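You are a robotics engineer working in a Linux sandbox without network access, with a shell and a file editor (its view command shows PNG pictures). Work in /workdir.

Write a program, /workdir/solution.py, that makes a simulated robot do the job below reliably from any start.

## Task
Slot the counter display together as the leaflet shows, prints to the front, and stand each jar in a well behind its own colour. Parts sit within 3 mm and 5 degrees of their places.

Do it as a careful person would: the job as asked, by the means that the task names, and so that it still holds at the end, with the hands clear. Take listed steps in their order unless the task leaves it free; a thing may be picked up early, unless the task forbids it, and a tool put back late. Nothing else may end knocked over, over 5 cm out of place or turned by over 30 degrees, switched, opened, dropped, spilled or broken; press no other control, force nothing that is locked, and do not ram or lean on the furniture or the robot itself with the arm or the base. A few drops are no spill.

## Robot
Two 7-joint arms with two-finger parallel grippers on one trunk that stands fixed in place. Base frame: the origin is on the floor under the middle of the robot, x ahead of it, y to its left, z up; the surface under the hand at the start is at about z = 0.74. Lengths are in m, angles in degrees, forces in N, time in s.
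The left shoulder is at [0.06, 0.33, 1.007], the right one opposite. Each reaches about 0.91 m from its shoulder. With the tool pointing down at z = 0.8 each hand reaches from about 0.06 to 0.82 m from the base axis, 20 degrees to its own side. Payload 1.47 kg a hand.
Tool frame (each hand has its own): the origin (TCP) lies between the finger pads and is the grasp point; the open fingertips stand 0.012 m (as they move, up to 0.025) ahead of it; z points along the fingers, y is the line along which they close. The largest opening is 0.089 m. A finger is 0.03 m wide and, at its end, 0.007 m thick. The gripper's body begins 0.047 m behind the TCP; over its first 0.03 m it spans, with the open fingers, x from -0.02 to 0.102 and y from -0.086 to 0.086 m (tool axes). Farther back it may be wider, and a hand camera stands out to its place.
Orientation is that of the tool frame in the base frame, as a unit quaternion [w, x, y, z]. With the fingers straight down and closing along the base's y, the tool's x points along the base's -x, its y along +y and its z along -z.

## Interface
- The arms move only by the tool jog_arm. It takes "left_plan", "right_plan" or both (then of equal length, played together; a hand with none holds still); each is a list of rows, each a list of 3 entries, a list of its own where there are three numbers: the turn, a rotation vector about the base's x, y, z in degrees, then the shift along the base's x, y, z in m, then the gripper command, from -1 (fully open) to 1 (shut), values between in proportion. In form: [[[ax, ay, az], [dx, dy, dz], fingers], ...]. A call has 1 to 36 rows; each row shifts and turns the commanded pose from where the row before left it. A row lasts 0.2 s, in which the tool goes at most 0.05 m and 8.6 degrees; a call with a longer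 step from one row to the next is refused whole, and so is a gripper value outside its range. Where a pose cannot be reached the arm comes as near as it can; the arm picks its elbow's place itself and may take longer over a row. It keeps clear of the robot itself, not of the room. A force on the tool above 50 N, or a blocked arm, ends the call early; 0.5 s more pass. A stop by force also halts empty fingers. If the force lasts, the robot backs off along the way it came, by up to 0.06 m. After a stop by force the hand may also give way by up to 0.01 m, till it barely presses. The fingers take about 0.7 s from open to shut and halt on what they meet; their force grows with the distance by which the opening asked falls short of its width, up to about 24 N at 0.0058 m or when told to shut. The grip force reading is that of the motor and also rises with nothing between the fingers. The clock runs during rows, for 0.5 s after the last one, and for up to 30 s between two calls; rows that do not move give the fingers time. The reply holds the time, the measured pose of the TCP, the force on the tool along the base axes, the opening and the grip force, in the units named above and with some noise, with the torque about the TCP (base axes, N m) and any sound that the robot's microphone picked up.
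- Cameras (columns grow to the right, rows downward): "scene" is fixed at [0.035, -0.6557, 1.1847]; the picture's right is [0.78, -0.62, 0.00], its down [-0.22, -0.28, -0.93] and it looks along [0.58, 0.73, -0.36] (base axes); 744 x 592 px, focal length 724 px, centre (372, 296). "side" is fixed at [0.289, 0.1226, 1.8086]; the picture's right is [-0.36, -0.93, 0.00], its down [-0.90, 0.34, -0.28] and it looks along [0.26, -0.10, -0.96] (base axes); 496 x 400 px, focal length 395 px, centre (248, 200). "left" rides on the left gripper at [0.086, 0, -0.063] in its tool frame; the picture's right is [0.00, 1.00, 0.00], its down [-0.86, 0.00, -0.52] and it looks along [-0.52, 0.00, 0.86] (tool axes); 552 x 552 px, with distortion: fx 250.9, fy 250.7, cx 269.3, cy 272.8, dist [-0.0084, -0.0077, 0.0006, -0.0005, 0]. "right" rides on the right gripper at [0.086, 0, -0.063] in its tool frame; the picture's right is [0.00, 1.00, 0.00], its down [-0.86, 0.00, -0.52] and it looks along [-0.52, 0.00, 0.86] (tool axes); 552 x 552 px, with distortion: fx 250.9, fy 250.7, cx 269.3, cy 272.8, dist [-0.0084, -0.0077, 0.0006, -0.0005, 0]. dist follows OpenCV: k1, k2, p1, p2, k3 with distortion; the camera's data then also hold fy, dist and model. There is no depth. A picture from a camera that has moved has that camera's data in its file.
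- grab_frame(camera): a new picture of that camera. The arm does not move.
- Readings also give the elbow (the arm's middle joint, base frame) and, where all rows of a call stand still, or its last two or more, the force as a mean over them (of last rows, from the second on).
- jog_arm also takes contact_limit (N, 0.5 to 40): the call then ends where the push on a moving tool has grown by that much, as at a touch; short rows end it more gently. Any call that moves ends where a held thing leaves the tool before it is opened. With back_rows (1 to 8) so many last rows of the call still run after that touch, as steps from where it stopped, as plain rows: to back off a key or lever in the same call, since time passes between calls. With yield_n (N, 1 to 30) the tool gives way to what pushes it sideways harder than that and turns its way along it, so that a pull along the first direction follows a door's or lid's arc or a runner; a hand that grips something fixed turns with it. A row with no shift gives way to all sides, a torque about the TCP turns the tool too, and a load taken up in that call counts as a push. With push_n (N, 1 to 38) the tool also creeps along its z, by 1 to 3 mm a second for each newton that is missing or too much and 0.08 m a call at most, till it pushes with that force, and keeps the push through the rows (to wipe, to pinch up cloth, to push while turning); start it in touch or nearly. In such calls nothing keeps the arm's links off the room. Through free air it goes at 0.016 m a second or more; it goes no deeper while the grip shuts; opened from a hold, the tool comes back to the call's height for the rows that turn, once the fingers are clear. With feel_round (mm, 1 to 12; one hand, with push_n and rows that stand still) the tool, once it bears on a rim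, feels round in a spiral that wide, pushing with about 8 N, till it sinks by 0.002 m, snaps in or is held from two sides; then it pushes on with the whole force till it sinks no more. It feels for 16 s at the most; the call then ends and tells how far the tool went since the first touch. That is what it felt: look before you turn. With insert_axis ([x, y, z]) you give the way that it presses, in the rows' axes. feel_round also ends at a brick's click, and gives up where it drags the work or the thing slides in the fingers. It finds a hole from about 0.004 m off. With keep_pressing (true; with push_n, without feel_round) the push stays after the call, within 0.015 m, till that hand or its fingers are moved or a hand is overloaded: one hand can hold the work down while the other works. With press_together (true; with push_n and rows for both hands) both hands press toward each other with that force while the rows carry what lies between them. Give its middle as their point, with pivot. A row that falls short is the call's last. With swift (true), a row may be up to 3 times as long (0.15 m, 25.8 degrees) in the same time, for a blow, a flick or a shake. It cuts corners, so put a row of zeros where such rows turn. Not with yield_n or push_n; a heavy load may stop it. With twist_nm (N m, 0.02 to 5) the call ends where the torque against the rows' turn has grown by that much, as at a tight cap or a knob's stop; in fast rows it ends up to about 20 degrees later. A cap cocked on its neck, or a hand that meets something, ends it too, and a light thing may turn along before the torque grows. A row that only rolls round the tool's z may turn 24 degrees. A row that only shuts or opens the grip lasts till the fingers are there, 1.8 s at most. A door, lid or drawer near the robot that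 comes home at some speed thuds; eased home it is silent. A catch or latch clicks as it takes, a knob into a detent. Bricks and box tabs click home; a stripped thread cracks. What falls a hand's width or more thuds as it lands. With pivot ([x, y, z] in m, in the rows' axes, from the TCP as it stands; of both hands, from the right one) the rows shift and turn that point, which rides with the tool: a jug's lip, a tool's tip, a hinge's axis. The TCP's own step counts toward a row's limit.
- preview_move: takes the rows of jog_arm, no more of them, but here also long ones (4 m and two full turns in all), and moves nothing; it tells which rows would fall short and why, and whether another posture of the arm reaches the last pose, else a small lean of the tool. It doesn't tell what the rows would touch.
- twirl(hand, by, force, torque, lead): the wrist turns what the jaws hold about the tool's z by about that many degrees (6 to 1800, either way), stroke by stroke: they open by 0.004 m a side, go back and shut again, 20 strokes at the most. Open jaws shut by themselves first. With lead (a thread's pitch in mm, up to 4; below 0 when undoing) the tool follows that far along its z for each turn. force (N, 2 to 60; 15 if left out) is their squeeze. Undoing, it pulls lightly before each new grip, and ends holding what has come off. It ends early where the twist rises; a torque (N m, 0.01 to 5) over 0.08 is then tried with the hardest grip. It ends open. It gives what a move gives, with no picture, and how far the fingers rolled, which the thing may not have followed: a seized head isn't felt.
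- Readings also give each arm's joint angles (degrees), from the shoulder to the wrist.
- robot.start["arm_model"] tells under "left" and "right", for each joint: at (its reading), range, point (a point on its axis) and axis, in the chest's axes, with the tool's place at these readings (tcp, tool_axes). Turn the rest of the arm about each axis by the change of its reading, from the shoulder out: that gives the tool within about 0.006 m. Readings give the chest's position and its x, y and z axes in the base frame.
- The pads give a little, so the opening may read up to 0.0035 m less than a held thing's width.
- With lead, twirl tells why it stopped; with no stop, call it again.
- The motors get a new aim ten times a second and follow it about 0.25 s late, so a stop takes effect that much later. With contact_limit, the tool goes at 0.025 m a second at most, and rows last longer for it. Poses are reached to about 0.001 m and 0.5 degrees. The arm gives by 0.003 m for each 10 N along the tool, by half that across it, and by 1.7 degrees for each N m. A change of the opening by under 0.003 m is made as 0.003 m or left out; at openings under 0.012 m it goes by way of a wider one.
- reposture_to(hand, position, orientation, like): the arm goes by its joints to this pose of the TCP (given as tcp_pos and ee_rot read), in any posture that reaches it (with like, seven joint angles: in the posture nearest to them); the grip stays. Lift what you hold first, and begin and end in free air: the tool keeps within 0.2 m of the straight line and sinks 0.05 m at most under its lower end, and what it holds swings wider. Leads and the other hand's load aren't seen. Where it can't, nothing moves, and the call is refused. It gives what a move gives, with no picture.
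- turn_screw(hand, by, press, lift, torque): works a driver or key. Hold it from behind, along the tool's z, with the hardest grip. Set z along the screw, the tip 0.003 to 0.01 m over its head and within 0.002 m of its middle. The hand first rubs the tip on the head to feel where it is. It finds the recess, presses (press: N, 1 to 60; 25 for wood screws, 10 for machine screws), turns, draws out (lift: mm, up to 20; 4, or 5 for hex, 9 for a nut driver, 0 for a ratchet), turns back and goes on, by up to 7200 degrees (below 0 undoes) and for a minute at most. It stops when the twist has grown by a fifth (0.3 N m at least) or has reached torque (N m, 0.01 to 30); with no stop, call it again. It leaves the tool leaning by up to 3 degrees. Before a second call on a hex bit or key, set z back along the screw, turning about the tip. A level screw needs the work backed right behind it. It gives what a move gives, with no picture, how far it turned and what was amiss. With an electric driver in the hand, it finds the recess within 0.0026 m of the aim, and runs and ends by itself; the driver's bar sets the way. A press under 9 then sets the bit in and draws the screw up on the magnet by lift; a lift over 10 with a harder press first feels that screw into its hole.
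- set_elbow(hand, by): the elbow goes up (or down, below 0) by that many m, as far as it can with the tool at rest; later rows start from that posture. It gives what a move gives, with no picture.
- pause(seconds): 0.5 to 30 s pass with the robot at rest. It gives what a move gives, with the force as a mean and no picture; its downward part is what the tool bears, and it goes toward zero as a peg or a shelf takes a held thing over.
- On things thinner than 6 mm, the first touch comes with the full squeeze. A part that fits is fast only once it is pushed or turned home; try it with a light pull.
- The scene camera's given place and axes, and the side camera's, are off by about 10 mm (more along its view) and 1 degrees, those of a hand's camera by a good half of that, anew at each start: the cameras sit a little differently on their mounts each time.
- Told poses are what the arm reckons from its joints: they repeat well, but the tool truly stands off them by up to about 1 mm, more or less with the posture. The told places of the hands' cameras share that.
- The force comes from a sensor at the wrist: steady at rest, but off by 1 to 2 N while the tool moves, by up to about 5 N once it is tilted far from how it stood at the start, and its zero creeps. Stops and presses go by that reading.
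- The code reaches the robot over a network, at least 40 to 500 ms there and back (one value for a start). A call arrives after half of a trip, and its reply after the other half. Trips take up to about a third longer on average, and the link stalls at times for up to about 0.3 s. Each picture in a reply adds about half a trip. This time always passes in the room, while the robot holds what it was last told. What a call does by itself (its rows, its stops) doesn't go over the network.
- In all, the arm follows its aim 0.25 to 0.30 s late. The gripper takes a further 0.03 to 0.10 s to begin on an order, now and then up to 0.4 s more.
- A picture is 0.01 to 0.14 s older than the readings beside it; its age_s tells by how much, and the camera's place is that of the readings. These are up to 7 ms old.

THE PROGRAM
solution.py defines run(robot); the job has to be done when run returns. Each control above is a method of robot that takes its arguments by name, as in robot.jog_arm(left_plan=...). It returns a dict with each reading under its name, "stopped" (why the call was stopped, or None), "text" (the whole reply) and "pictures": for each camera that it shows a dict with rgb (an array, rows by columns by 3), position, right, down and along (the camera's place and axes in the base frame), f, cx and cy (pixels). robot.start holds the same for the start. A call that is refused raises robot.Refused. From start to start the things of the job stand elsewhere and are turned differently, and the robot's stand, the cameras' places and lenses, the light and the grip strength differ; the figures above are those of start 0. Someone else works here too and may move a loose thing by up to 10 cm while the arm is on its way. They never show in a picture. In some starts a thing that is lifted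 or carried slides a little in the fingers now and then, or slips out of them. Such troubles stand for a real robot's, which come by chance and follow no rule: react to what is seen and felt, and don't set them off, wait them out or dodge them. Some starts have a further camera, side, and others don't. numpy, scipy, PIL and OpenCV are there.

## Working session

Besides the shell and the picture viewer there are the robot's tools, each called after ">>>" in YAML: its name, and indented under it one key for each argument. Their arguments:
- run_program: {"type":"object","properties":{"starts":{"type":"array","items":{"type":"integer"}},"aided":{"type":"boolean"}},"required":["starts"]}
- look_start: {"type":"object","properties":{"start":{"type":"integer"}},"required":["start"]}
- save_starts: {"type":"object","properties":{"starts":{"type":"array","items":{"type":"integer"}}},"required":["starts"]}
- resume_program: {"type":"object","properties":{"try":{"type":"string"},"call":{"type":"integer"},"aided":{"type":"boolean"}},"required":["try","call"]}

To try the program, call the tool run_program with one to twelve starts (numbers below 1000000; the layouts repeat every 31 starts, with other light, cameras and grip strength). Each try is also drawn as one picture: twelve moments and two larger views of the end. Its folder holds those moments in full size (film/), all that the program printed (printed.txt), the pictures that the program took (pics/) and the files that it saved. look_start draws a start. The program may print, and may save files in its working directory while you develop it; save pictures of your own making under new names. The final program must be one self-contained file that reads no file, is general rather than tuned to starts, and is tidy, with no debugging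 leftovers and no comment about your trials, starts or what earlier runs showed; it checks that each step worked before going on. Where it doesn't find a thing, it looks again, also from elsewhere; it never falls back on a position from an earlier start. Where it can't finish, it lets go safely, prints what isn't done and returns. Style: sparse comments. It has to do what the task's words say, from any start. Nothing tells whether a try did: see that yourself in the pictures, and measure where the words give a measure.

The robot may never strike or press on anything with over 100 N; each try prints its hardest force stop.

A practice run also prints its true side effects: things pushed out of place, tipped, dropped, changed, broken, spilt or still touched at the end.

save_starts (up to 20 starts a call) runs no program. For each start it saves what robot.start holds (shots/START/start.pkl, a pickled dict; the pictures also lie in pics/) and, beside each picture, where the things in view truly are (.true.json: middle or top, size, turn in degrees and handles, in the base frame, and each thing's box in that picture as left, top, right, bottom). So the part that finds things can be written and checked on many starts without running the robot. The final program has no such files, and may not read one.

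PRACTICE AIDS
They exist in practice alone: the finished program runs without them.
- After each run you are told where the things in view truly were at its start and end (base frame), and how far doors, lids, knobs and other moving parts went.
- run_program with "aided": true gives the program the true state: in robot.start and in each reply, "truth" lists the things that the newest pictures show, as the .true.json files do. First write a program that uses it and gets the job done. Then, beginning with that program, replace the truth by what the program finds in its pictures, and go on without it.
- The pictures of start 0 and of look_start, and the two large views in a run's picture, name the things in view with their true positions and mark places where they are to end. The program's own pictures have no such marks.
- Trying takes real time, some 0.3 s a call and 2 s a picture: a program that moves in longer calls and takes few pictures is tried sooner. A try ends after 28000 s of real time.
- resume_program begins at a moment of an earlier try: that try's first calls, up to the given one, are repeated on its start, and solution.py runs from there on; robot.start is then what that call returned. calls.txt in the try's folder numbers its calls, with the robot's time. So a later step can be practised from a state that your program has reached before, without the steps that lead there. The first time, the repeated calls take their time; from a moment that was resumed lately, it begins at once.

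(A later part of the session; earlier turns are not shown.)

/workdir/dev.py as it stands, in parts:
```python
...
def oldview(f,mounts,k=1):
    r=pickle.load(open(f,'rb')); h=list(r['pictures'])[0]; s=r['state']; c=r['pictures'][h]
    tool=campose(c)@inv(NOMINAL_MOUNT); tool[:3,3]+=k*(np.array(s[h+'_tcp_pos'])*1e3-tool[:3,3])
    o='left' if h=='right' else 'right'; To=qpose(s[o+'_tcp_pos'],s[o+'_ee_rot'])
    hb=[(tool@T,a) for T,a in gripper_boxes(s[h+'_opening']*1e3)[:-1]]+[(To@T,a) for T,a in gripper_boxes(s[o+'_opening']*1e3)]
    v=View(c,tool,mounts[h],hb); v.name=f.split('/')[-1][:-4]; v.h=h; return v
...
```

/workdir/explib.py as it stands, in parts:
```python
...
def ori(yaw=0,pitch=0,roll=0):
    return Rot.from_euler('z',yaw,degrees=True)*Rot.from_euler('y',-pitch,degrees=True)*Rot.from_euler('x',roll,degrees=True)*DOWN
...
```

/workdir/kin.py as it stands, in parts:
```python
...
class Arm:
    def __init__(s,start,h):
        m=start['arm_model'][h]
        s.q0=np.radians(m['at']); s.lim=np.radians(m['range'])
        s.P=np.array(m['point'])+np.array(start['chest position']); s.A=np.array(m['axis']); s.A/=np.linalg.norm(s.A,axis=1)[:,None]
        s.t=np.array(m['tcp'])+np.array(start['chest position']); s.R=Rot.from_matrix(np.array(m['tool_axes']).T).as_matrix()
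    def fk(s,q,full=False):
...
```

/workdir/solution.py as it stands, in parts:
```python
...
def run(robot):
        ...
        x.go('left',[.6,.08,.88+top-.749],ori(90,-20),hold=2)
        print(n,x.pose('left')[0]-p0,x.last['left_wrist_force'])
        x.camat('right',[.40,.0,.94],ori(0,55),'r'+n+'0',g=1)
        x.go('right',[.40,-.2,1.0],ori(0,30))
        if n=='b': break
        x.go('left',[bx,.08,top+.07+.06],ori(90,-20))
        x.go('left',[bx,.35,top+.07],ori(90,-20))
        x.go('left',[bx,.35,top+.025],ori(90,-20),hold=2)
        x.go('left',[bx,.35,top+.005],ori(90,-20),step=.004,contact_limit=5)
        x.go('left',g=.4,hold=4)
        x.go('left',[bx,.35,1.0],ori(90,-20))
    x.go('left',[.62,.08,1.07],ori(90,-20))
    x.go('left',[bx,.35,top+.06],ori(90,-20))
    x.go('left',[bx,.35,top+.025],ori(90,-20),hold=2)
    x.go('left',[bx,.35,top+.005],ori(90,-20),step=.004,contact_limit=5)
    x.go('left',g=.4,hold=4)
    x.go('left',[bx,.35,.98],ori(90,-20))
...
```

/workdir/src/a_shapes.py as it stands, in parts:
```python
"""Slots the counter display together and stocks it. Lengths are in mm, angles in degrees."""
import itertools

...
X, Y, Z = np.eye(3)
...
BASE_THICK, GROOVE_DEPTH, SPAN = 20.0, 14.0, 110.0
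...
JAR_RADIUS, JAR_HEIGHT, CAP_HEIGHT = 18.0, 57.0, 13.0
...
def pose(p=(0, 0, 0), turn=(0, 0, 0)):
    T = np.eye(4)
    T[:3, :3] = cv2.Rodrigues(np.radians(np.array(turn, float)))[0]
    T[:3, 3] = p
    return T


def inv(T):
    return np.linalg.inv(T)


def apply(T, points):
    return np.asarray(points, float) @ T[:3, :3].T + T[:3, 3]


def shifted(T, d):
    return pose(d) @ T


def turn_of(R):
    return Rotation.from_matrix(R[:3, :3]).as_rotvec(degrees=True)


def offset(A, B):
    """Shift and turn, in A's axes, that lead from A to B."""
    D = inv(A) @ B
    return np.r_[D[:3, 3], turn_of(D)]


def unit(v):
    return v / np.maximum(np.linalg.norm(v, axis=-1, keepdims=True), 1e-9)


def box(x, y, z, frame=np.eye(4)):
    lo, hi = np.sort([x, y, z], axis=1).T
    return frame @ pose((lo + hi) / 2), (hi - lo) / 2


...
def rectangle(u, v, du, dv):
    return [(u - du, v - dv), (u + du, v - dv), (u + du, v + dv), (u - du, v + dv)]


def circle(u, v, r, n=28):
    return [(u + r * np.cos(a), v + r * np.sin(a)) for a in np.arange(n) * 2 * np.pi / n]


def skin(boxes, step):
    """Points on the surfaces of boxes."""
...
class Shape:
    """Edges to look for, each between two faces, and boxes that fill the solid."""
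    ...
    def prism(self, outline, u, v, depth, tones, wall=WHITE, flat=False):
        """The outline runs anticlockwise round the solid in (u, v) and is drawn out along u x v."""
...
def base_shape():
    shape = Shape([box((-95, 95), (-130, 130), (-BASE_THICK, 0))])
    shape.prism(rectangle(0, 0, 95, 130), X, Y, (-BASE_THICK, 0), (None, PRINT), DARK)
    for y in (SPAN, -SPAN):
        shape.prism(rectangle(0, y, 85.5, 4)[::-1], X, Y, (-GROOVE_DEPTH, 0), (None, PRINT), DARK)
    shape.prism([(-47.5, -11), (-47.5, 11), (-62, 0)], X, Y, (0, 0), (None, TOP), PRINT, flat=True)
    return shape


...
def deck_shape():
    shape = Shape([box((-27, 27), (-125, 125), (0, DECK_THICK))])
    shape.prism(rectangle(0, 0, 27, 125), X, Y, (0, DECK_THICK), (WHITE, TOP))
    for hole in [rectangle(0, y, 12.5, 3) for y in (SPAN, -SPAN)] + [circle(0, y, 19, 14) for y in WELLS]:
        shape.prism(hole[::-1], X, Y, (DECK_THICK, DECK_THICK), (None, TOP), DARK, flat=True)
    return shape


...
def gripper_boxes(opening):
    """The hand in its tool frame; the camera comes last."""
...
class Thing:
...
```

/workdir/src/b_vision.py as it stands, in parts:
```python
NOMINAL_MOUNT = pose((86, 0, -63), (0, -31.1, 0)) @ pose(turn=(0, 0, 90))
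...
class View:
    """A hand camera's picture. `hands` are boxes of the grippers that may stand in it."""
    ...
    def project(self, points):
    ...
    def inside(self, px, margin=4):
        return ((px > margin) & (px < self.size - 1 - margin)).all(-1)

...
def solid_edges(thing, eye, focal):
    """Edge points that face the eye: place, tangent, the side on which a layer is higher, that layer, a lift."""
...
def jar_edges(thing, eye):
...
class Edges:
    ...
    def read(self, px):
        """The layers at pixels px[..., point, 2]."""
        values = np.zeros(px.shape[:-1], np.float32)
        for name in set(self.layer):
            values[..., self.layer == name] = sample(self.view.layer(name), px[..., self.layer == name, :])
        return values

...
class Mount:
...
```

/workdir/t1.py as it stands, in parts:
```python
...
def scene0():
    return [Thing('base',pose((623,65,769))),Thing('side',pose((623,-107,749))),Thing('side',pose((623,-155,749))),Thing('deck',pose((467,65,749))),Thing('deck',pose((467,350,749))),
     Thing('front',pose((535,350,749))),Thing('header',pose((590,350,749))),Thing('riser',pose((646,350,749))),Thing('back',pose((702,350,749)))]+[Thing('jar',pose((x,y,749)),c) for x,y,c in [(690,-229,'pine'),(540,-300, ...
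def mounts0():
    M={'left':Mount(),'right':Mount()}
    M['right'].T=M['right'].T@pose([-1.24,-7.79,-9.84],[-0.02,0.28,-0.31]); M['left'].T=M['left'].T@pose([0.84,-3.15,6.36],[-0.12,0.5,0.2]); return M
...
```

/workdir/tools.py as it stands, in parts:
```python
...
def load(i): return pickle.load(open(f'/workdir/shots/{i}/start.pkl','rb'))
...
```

View /workdir/v/a.png

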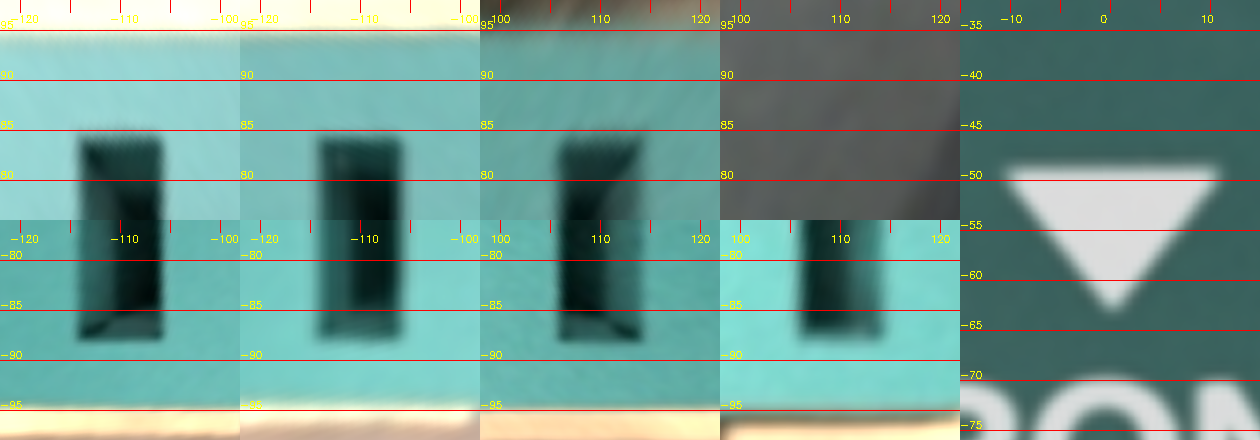

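```bash
cd /workdir; python3 - <<'E'
s=open('src/a_shapes.py').read()
s=s.replace('''    shape = Shape([box((-95, 95), (-130, 130), (-BASE_THICK, 0))])
    shape.prism(rectangle(0, 0, 95, 130)''','''    shape = Shape([box((-93.3, 96.7), (-130, 130), (-BASE_THICK, 0))])
    shape.prism(rectangle(1.7, 0, 95, 130)''').replace("85.5, 4)","86.1, 4)").replace("[(-47.5, -11), (-47.5, 11), (-62, 0)]","[(-47.1, -11), (-47.1, 11), (-61.8, 0)]").replace("circle(0, y, 19, 14)","circle(0, y, 19.7, 14)")
open('src/a_shapes.py','w').write(s)
s=open('t1.py').read().replace("pose((623,65,769))","pose((620,65,769))"); open('t1.py','w').write(s)
E
cat explib.py > solution.py; cat >> solution.py <<'E'
def run(robot):
    x=X(robot)
    r=robot.preview_move(left_plan=[[[0,0,0],[.1,0,0],-1],[[0,0,-90],[0,0,0],-1],[[0,0,90],[.5,0,0],-1]]); print(r)
    r=robot.preview_move(left_plan=[[[0,0,30],[.1,0,0],-1]]); print(r)
    def rep(h,p,R,like):
        q=R.as_quat()
        try:
            x.last=robot.reposture_to(hand=h,position=p,orientation=[q[3],*q[:3]],like=like)
            print(x.last['time_s'],x.last[h+'_tcp_pos'],x.last[h+'_ee_rot'],x.last[h+'_joint angles'],x.last['stopped'],x.last['text'][:150].replace('\n',' '))
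        except robot.Refused as e: print('refused',e)
    rep('left',[.45,.33,1.05],ori(180),[0,0,0,100,0,80,0])
    rep('left',[.45,.33,1.05],ori(-90),[20,10,-20,100,0,80,100])
    rep('right',[.45,-.33,1.05],ori(180,45),[0,0,0,100,0,80,0])
    rep('right',[1.45,-.33,1.05],ori(180,45),[0,0,0,100,0,80,0])
    for i in range(6):
        x.last=robot.jog_arm(right_plan=[[[0,0,0],[0,0,0],-1]]); print(x.last['right_tcp_pos'],x.last['right_ee_rot'],x.last['right_joint angles'])
    for i in range(6):
        x.last=robot.jog_arm(right_plan=[[[0,0,0],[0.04*(-1)**i,0.02*(-1)**i,0],-1]]*3); print(x.last['right_tcp_pos'],x.last['right_ee_rot'],x.last['right_joint angles'],end=' -> ')
        x.last=robot.pause(seconds=.5); print(x.last['right_tcp_pos'],x.last['right_ee_rot'])
    for i in range(6):
        x.last=robot.jog_arm(right_plan=[[[0,0,0],[0.0004,0,0],-1]]); print(x.last['right_tcp_pos'],x.last['right_ee_rot'])
    print([k for k in x.last])
E
```

```text
(no output)
```

>>> run_program:
  starts: [0]

```text
start 0: the program ran to its end; ended at 49 s after 30 calls; force stops 0; side effects: none; picture: runs/007_start0/film.png
truly, at the start (base frame, m): stepped side board middle [0.623, -0.107, 0.816], turned -90.0 degrees; stepped side board middle [0.623, -0.155, 0.816], turned -90.0 degrees; jar deck middle [0.467, 0.35, 0.756], turned -90.0 degrees; jar deck middle [0.467, 0.065, 0.756], turned -90.0 degrees; low front board middle [0.535, 0.35, 0.771], turned -90.0 degrees; riser board middle [0.646, 0.35, 0.793], turned -90.0 degrees; tall back board middle [0.702, 0.35, 0.831], turned -90.0 degrees; header sign middle [0.59, 0.35, 0.794], turned -90.0 degrees; pine bath salts jar middle [0.69, -0.229, 0.777], turned -142.0 degrees; lemon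 bath salts jar middle [0.54, -0.3, 0.777], turned -77.0 degrees; rose bath salts jar middle [0.47, -0.14, 0.777], turned -100.0 degrees; lake bath salts jar middle [0.68, -0.3, 0.777], turned -73.0 degrees; pine bath salts jar middle [0.554, -0.235, 0.777], turned -119.0 degrees; lemon bath salts jar middle [0.61, -0.3, 0.777], turned -69.0 degrees; rose bath salts jar middle [0.61, -0.22, 0.777], turned -92.0 degrees; lake bath salts jar middle [0.47, -0.26, 0.777], turned -115.0 degrees
truly, at the end (base frame, m): stepped side board middle [0.623, -0.107, 0.816], turned -90.0 degrees; stepped side board middle [0.623, -0.155, 0.816], turned -90.0 degrees; jar deck middle [0.467, 0.35, 0.756], turned -90.0 degrees; jar deck middle [0.467, 0.065, 0.756], turned -90.0 degrees; low front board middle [0.535, 0.35, 0.771], turned -90.0 degrees; riser board middle [0.646, 0.35, 0.793], turned -90.0 degrees; tall back board middle [0.702, 0.35, 0.831], turned -90.0 degrees; header sign middle [0.59, 0.35, 0.794], turned -90.0 degrees; pine bath salts jar middle [0.69, -0.229, 0.777], turned -142.0 degrees; lemon bath salts jar middle [0.54, -0.3, 0.777], turned -77.0 degrees; rose bath salts jar middle [0.47, -0.14, 0.777], turned -100.0 degrees; lake bath salts jar middle [0.68, -0.3, 0.777], turned -73.0 degrees; pine bath salts jar middle [0.554, -0.235, 0.777], turned -119.0 degrees; lemon bath salts jar middle [0.61, -0.3, 0.777], turned -69.0 degrees; rose bath salts jar middle [0.61, -0.22, 0.777], turned -92.0 degrees; lake bath salts jar middle [0.47, -0.26, 0.777], turned -115.0 degrees
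.9, 77.1, 0.2, 125.6, 0.0] None time_s: 11.7 left_tcp_pos: [0.45, 0.3299, 1.0502] left_ee_rot: [0.001, 0.708, 0.706, -0.001] left_wrist_force: [-0.3, 0.1, 0.1] left_torque: [-0.01, -
refused it found no way there; nothing moved
[0.4498, -0.3295, 1.05] [0.001, 0.924, -0.001, -0.383] [0.8, 22.4, -0.9, 77.1, 0.1, 125.6, -0.1]
[0.4498, -0.3295, 1.05] [0.001, 0.924, -0.001, -0.383] [0.8, 22.4, -0.9, 77.1, 0.1, 125.6, -0.1]
[0.4498, -0.3295, 1.05] [0.001, 0.924, -0.001, -0.383] [0.8, 22.4, -0.9, 77.1, 0.1, 125.6, -0.1]
[0.4498, -0.3295, 1.05] [0.001, 0.924, -0.001, -0.383] [0.8, 22.4, -0.9, 77.1, 0.1, 125.6, -0.1]
[0.4498, -0.3295, 1.05] [0.001, 0.924, -0.001, -0.383] [0.8, 22.4, -0.9, 77.1, 0.1, 125.6, -0.1]
[0.4498, -0.3295, 1.05] [0.001, 0.924, -0.001, -0.383] [0.8, 22.4, -0.9, 77.1, 0.1, 125.6, -0.1]
[0.5282, -0.29, 1.0487] [0.001, 0.924, -0.001, -0.382] [3.1, 53.8, 0.5, 25.5, 3.5, 145.4, 5.8] -> [0.5279, -0.29, 1.0491] [0.001, 0.924, -0.001, -0.382]
[0.4071, -0.3501, 1.0487] [0.0, 0.924, -0.001, -0.382] [-6.0, 13.0, 4.5, 90.4, -2.2, 121.6, -1.4] -> [0.4077, -0.3499, 1.0487] [0.001, 0.924, -0.001, -0.383]
[0.5276, -0.2897, 1.0496] [0.002, 0.925, -0.001, -0.38] [1.5, 52.2, 5.9, 28.4, 0.4, 144.1, 7.4] -> [0.5272, -0.2899, 1.0487] [0.001, 0.924, -0.001, -0.383]
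[0.4086, -0.3498, 1.0491] [0.001, 0.924, -0.001, -0.383] [-5.8, 13.4, 4.4, 89.9, -2.2, 121.8, -1.4] -> [0.4087, -0.3498, 1.0491] [0.001, 0.924, -0.001, -0.383]
[0.5284, -0.2898, 1.0488] [0.001, 0.924, -0.001, -0.382] [1.8, 55.2, 6.0, 23.1, 0.2, 146.5, 7.5] -> [0.5283, -0.2897, 1.0487] [0.001, 0.924, -0.001, -0.382]
[0.4075, -0.3502, 1.0479] [0.0, 0.924, -0.001, -0.383] [-2.1, 13.1, 0.0, 90.4, -1.7, 121.5, -2.3] -> [0.4088, -0.3497, 1.0486] [0.001, 0.924, -0.001, -0.383]
[0.4081, -0.3502, 1.0487] [0.001, 0.924, -0.001, -0.383]
[0.4081, -0.3502, 1.0487] [0.001, 0.924, -0.001, -0.383]
[0.4094, -0.3501, 1.0488] [0.001, 0.924, -0.001, -0.383]
[0.4094, -0.3502, 1.0489] [0.001, 0.924, -0.001, -0.383]
[0.4094, -0.3502, 1.0489] [0.001, 0.924, -0.001, -0.383]
[0.4101, -0.351, 1.0488] [0.001, 0.924, -0.001, -0.383]
['stopped', 'text', 'time_s', 'left_tcp_pos', 'left_ee_rot', 'left_wrist_force', 'left_torque', 'left_opening', 'left_grasp_force', 'left_joint angles', 'left_elbow', 'right_tcp_pos', 'right_ee_rot', 'right_wrist_force', 'right_torque', 'right_opening', 'right_grasp_force', 'right_joint angles', 'right_elbow', "right joints allow a turn about the tool's z of", 'chest position', 'chest axes', 'pictures']
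```

```bash
cd /workdir; head -5 runs/007_start0/printed.txt | cut -c1-1200
```

```text
{'stopped': None, 'text': 'left hand would fall short: row 2, 3 (row 2: joint 7 at its end (1 is at the shoulder); short by 0.0 m and 12.0 degrees; no clear posture reaches the last pose from here)', 'left hand would fall short': 'row 2, 3 (row 2: joint 7 at its end (1 is at the shoulder); short by 0.0 m and 12.0 degrees; no clear posture reaches the last pose from here)', 'pictures': {}}
{'stopped': None, 'text': 'every row is in reach', 'every row is in reach': '', 'pictures': {}}
4.8 [0.4503, 0.33, 1.0501] [0.0, 1.0, 0.001, -0.001] [1.0, -17.1, -0.9, 120.8, -0.2, 76.5, 0.3] None time_s: 4.8 left_tcp_pos: [0.4503, 0.33, 1.0501] left_ee_rot: [0.0, 1.0, 0.001, -0.001] left_wrist_force: [-0.3, -0.2, 0.0] left_torque: [0.02, -0.04,
7.7 [0.4499, 0.3302, 1.0502] [0.0, 0.708, 0.707, -0.001] [0.0, -17.4, -0.1, 121.0, 0.1, 76.3, 89.8] None time_s: 7.7 left_tcp_pos: [0.4499, 0.3302, 1.0502] left_ee_rot: [0.0, 0.708, 0.707, -0.001] left_wrist_force: [0.0, 0.0, 0.3] left_torque: [0.0, 0.0, 
11.7 [0.4499, -0.3296, 1.0499] [0.001, 0.924, -0.002, -0.383] [0.7, 22.4, -0.9, 77.1, 0.2, 125.6, 0.0] None time_s: 11.7 left_tcp_pos: [0.45, 0.3299, 1.0502] left_ee_rot: [0.001, 0.708, 0.706, -0.001] left_wrist_force: [-0.3, 0.1, 0.1] left_torque: [-0.01, -
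```

```bash
cd /workdir
cat >> src/b_vision.py <<'E'


def sweep(views, thing, rests, centre, extent, count=6, cell=2.0):
    """Likely poses of a thing round a centre, from its outline seen from above. rests are ways it may stand."""
    pad = 70
    nx, ny = (int(e / cell) for e in extent)
    grid = np.stack(np.meshgrid(centre[0] + cell * np.arange(-nx - pad, nx + pad + 1),
                                centre[1] + cell * np.arange(-ny - pad, ny + pad + 1), indexing="ij"), -1)
    maps = {}

    def layer_at(name, z):
        if (name, z) not in maps:
            points = np.dstack([grid, np.full(grid.shape[:2], z)])[::2, ::2]
            stack = []
            for view in views:
                px = cv2.resize(view.project(points).astype(np.float32), None, fx=2, fy=2)
                px = (px[:-1, :-1] + px[1:, 1:]) / 2
                values = cv2.remap(view.layer(name), px[..., 0], px[..., 1], cv2.INTER_LINEAR)
                stack.append(np.where(view.inside(px), values, np.nan))
            maps[name, z] = np.array(stack, np.float32)
        return maps[name, z]

    def window(stack, p):
        i, j = np.round(p[:2] / cell).astype(int) + pad
        return stack[:, i:i + 2 * nx + 1, j:j + 2 * ny + 1]

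    scores = []
    for rest in rests:
        eye = apply(inv(rest), (0, 0, 1e4))
        P, _, high, layer, _ = jar_edges(thing, eye) if thing.kind == "jar" else solid_edges(thing, eye, 1e4)
        P, high = apply(rest, P), unit(high @ rest[:3, :3].T * (1, 1, 0))
        total, seen = 0, 0
        picks = np.unique(np.linspace(0, len(P) - 1, 64).astype(int))
        for i in picks:
            stack = layer_at(layer[i], 4 * round(P[i, 2] / 4))
            rise = window(stack, P[i] + 2.4 * high[i]) - window(stack, P[i] - 3 * high[i])
            valid = np.isfinite(rise)
            total = total + np.where(valid, np.clip(rise / 40, -0.5, 1), 0).sum(0)
            seen = seen + valid.sum(0)
        scores.append(total / (seen + 0.7 * len(picks)))
    best, which = np.max(scores, 0), np.argmax(scores, 0)
    found = []
    for _ in range(count):
        i, j = np.unravel_index(best.argmax(), best.shape)
        if best[i, j] < 0.1:
            break
        found.append(shifted(rests[which[i, j]], (*grid[i + pad, j + pad], 0)))
        along = 25 if thing.kind not in ("jar", "side") else 7
        across = 25 if thing.kind == "side" else 7
        best[max(0, i - across):i + across + 1, max(0, j - along):j + along + 1] = -1
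    return found
E
cat > src/c_motion.py <<'E'


class Arm:
    """Joint model of one arm, in radians."""

    def __init__(self, model, chest):
        self.at, self.limits = np.radians(model["at"]), np.radians(model["range"])
        self.points = np.array(model["point"]) * 1e3 + chest
        self.axes = unit(np.array(model["axis"]))
        self.tool = pose(np.array(model["tcp"]) * 1e3 + chest, turn_of(np.array(model["tool_axes"]).T))
        self.shoulder, elbow, wrist = self.points[[1, 3, 5]]
        self.length = np.linalg.norm(elbow - self.shoulder) + np.linalg.norm(wrist - elbow)
        local = apply(inv(self.tool), wrist)
        self.back, self.aside = -local[2], np.hypot(*local[:2])

    def spare(self, T):
        """How much further the wrist could stretch."""
        s = (self.shoulder - T[:3, 3]) @ T[:3, :3]
        return self.length - np.hypot(s[2] + self.back, np.hypot(*s[:2]) - self.aside)

    def frames(self, q):
        F, points, axes = np.eye(4), [], []
        for point, axis, angle in zip(self.points, self.axes, q - self.at):
            points.append(apply(F, point))
            axes.append(F[:3, :3] @ axis)
            step = pose(turn=np.degrees(angle) * axis)
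            step[:3, 3] = point - step[:3, :3] @ point
            F = F @ step
        return F @ self.tool, np.array(points), np.array(axes)

    def solve(self, T, seed=None):
        """Joint angles with the elbow up, or None. The last joint may lie past its range."""
        q = seed
        if seed is None:
            d = T[:3, 3] - self.back * T[:3, 2] - self.shoulder
            q = np.array([np.arctan2(d[1], d[0]) * self.axes[0, 2], 0.3, 0, 1.6, 0, 1.2, 0])
            F, _, axes = self.frames(q)
            q[6] = np.arctan2(np.cross(F[:3, 1], T[:3, 1]) @ axes[6], F[:3, 1] @ T[:3, 1])
        for i in range(50):
            F, points, axes = self.frames(q)
            miss = np.r_[T[:3, 3] - F[:3, 3], 250 * cv2.Rodrigues(T[:3, :3] @ F[:3, :3].T)[0].ravel()]
            if i > 5 and np.linalg.norm(miss) < 0.5:
                if seed is None:
                    q[6] = (q[6] + np.pi) % (2 * np.pi) - np.pi
                return q
            J = np.vstack([np.cross(axes, F[:3, 3] - points).T, 250 * axes.T])
            inverse = J.T @ np.linalg.inv(J @ J.T + 30 * np.eye(6))
            pull = -q * (0, 0, 0.5, 0, 0.05, 0, 0) * (i < 12)
            step = inverse @ miss + pull - inverse @ (J @ pull)
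            q = q + step / max(1, np.abs(step).max() / 0.4)
        return None

    def follow(self, poses, seed=None):
        """Joint angles along poses, or None where they come near a limit."""
        postures = []
        for T in poses:
            seed = self.solve(T, seed)
            if seed is None or np.min([seed - self.limits[:, 0], self.limits[:, 1] - seed]) < np.radians(7):
                return None
            postures.append(seed)
        return postures

    def link_boxes(self, q):
        points = self.frames(q)[1]
        return [rod(points[a], points[b], r) for a, b, r in ((1, 3, 65), (3, 5, 58), (5, 6, 48))]


def rod(a, b, radius):
    return box((-radius, radius), (-radius, radius), (-radius, np.linalg.norm(b - a) + radius), facing(a, b - a, Y + 0.1))


def facing(p, z, y):
    """The frame at p with this z, and its y as near to the given one as can be."""
    T = pose(p)
    T[:3, 2] = unit(np.array(z, float))
    T[:3, 0] = unit(np.cross(y, T[:3, 2]))
    T[:3, 1] = np.cross(T[:3, 2], T[:3, 0])
    return T


def between(A, B, share):
    T = pose(turn=share * turn_of(B @ inv(A))) @ A
    T[:3, 3] = A[:3, 3] + share * (B[:3, 3] - A[:3, 3])
    return T


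def gap(A, B):
    """Distance and angle between two poses."""
    d = offset(A, B)
    return np.linalg.norm(d[:3]), np.linalg.norm(d[3:])


def trace(poses, step=15, turn=6):
    out = [poses[0]]
    for A, B in zip(poses, poses[1:]):
        n = max(1, int(np.ceil(np.max(np.divide(gap(A, B), (step, turn))))))
        out += [between(A, B, k / n) for k in range(1, n + 1)]
    return out


@functools.lru_cache(None)
def gripper_points(opening):
    boxes = gripper_boxes(opening)
    return np.vstack([skin(boxes[:5], 11), skin(boxes[5:], 6)])


class Room:
    """Obstacles, for measuring clearances."""

    FAR = 40.0

    def __init__(self, things=(), boxes=(), floor=-np.inf):
        self.floor = floor
        self.groups = []
        for thing in things:
            self.add(thing.boxes(), thing.T if thing.kind == "jar" else None)
        for b in boxes:
            self.add([b])

    def add(self, boxes, jar=None):
        spread = [(T[:3, 3], np.abs(T[:3, :3]) @ half + self.FAR) for T, half in boxes]
        lo, hi = np.min([c - s for c, s in spread], 0), np.max([c + s for c, s in spread], 0)
        self.groups.append((lo, hi, boxes, jar))

    def clearance(self, points):
        least = min(self.FAR, points[:, 2].min() - self.floor)
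        low, high = points.min(0), points.max(0)
        for lo, hi, boxes, jar in self.groups:
            if (low > hi).any() or (high < lo).any():
                continue
            near = points[((points > lo) & (points < hi)).all(1)]
            if not len(near):
                continue
            if jar is None:
                beyond = [np.abs((near - T[:3, 3]) @ T[:3, :3]) - half for T, half in boxes]
            else:
                P = apply(inv(jar), near)
                beyond = [np.c_[np.hypot(P[:, 0], P[:, 1]) - JAR_RADIUS, np.abs(P[:, 2] - JAR_HEIGHT / 2) - JAR_HEIGHT / 2]]
            for d in beyond:
                least = min(least, (np.linalg.norm(np.maximum(d, 0), axis=1) + np.minimum(d.max(1), 0)).min())
        return least


def route(arm, room, points, start, goal, need=14.0, spare=3.0):
    """The shortest clear way up, across and down for the points that ride with the tool, or None."""
    ends = [(T, min(need, room.clearance(apply(T, points)) - 1)) for T in (start, goal)]
    spare = min(spare, arm.spare(start) - 0.1, arm.spare(goal) - 0.1)

    def clear(T):
        limit = min(c + 0.3 * max(0, np.linalg.norm((T - E)[:2, 3]) - 10) for E, c in ends)
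        return arm.spare(T) >= spare and room.clearance(apply(T, points)) >= min(need, limit)

    def over(T, z, back):
        return shifted(T, (-back, 0, max(0, z - T[2, 3])))

    low = min(start[2, 3], goal[2, 3])
    ways = [[start, goal]]
    for rise, back in itertools.product((0, 15, 30, 50, 75, 100, 130, 170, 220, 280), (0, 20, 60, 140)):
        a, b = over(start, low + rise, back), over(goal, low + rise, back)
        ways.append([start, a, b, goal])
        if back:
            ways += [[start, over(start, low + rise, 0), b, goal], [start, a, over(goal, low + rise, 0), goal],
                     [start, over(start, low + rise, 0), a, b, over(goal, low + rise, 0), goal]]
    ways.sort(key=lambda way: sum(np.linalg.norm((A - B)[:3, 3]) for A, B in zip(way, way[1:])) + len(way))
    known = {}

    def leg_clear(A, B):
        key = A.tobytes(), B.tobytes()
        if key not in known:
            steps = trace([A, B])
            known[key] = all(clear(steps[k]) for k in np.argsort(np.arange(len(steps)) % 4, kind="stable"))
        return known[key]

    for way in ways:
        if all(arm.spare(T) >= spare for T in way) and all(leg_clear(A, B) for A, B in zip(way, way[1:])):
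            return [B for A, B in zip(way, way[1:]) if max(gap(A, B)) > 0.01]
    return None


class Hand:
    def __init__(self, robot, name, readings):
        self.robot, self.name, self.readings = robot, name, readings
        self.side = 1 if name == "left" else -1
        self.arm = Arm(robot.start["arm_model"][name], np.array(robot.start["chest position"]) * 1e3)
        self.mount = Mount()
        self.aim, self.grip = self.T, -1.0
        self.held, self.grasp = None, None

    def read(self, what):
        return np.array(self.readings[f"{self.name}_{what}"], float)

    @property
    def T(self):
        w, x, y, z = self.read("ee_rot")
        return pose(self.read("tcp_pos") * 1e3, Rotation.from_quat([x, y, z, w]).as_rotvec(degrees=True))

    @property
    def opening(self):
        return float(self.read("opening")) * 1e3

    @property
    def joints(self):
        return np.radians(self.read("joint angles"))

    def boxes(self):
        T = self.T
        return [(T @ B, half) for B, half in gripper_boxes(self.opening)]

    def points(self):
        points = gripper_points(round(self.opening))
        return np.vstack([points, apply(self.grasp, self.held.shape.points)]) if self.held else points

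    def take(self, reply):
        self.readings.update({k: v for k, v in reply.items() if k.startswith(("left_", "right_"))})
        if self.held:
            self.held.T = self.T @ self.grasp
        return reply["stopped"]

    def rows(self, poses):
        return [[turn_of(B @ inv(A)).tolist(), ((B - A)[:3, 3] / 1e3).tolist(), self.grip]
                for A, B in zip(poses, poses[1:])]

    def can(self, way):
        rows = self.rows(trace([self.aim, *way], 400, 60))
        return "fall short" not in self.robot.preview_move(**{self.name + "_plan": rows})["text"]

    def move(self, way, step=30, touch=None):
        """Goes through poses at step mm a row. Returns whether it got there without a stop."""
        poses = [self.aim]
        for T in way:
            poses += trace([poses[-1], T], step, min(7.5, step))[1:] + [T]
        poses.pop()
        options = {"contact_limit": touch} if touch else {}
        for k in range(0, len(poses) - 1, 36):
            part = poses[k:k + 37]
            stopped = self.take(self.robot.jog_arm(**{self.name + "_plan": self.rows(part)}, **options))
            distance, angle = gap(self.T, part[-1])
            if stopped or distance > 4 or angle > 2:
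                self.aim = self.T
                return False
            self.aim = part[-1]
        return True

    def open(self, width):
        self.grip = float(np.clip(1 - 2 * width / 88.8, -1, 1))
        if width:
            self.held = None
        self.take(self.robot.jog_arm(**{self.name + "_plan": self.rows([self.aim] * 3)}))

    def reposture(self, T, q):
        x, y, z, w = Rotation.from_matrix(T[:3, :3]).as_quat()
        try:
            stopped = self.take(self.robot.reposture_to(hand=self.name, position=(T[:3, 3] / 1e3).tolist(),
                                                        orientation=[w, x, y, z], like=np.degrees(q).tolist()))
        except self.robot.Refused:
            return False
        self.aim = self.T if stopped or gap(self.T, T)[0] > 2 else T
        return not stopped

    def look(self, other):
        picture = self.robot.grab_frame(camera=self.name)["pictures"][self.name]
        axes = np.array([picture["right"], picture["down"], picture["along"]]).T
        tool = pose(self.T[:3, 3], turn_of(axes @ NOMINAL_MOUNT[:3, :3].T))
        blockers = self.boxes()[:-1] + other.boxes() + other.arm.link_boxes(other.joints)[1:]
        return View(picture, tool, self.mount, blockers)
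E
sed -i 's/^import itertools$/import functools\nimport itertools/' src/a_shapes.py
cat > t4.py <<'E'
from t1 import *
import time
M=mounts0(); th=scene0()
V={v.name:v for v in [oldview(f,M) for f in sorted(glob.glob('runs/004_start0/[rl][0-9][0-9].pkl'))]}
vs=[V[n] for n in ('r00','r03','r13','r09','l00','l02','l14','l05')]
for kind,col,yaws in (('base',None,range(-12,13,3)),('side',None,range(-6,7,2)),('deck',None,range(-24,25,3)),('front',None,range(-6,7,2)),('riser',None,range(-6,7,2)),('back',None,range(-6,7,2)),('header',None,range(-6,7,2)),('jar','pine',[0]),('jar','lake',[0]),('jar','lemon',[0]),('jar','rose',[0])):
    t=time.time(); T=Thing(kind,np.eye(4),col)
    r=sweep(vs,T,[pose((0,0,769 if kind=='base' else 749),(0,0,a)) for a in yaws],(600,50),(220,480),4)
    print(kind,col,'%.1fs'%(time.time()-t),[tuple(int(x) for x in (*p[:2,3],turn_of(p)[2])) for p in r])
st=load(0); A=Arm(st['arm_model']['right'],np.array(st['chest position'])*1e3)
t=time.time()
for v in V.values():
    if v.h=='right':
        q=A.solve(v.tool); print(v.name,'%.0f'%A.spare(v.tool),None if q is None else np.degrees(q).round(),end='; ')
print(time.time()-t)
E
python3 t4.py
```

```text
Traceback (most recent call last):
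  File "/workdir/t4.py", line 8, in <module>
    r=sweep(vs,T,[pose((0,0,769 if kind=='base' else 749),(0,0,a)) for a in yaws],(600,50),(220,480),4)
  File "<string>", line 514, in sweep
ValueError: operands could not be broadcast together with shapes (8,221,481) (8,221,0) 
```

```bash
cd /workdir; ls; wc -l src/*
```

```text
ba.py
dev.py
explib.py
kin.py
meas.py
pics
runs
shots
solution.py
src
start0
t1.py
t2.py
t3.py
t4.py
tools.py
v
  217 src/a_shapes.py
  312 src/b_vision.py
  265 src/c_motion.py
  794 total
```

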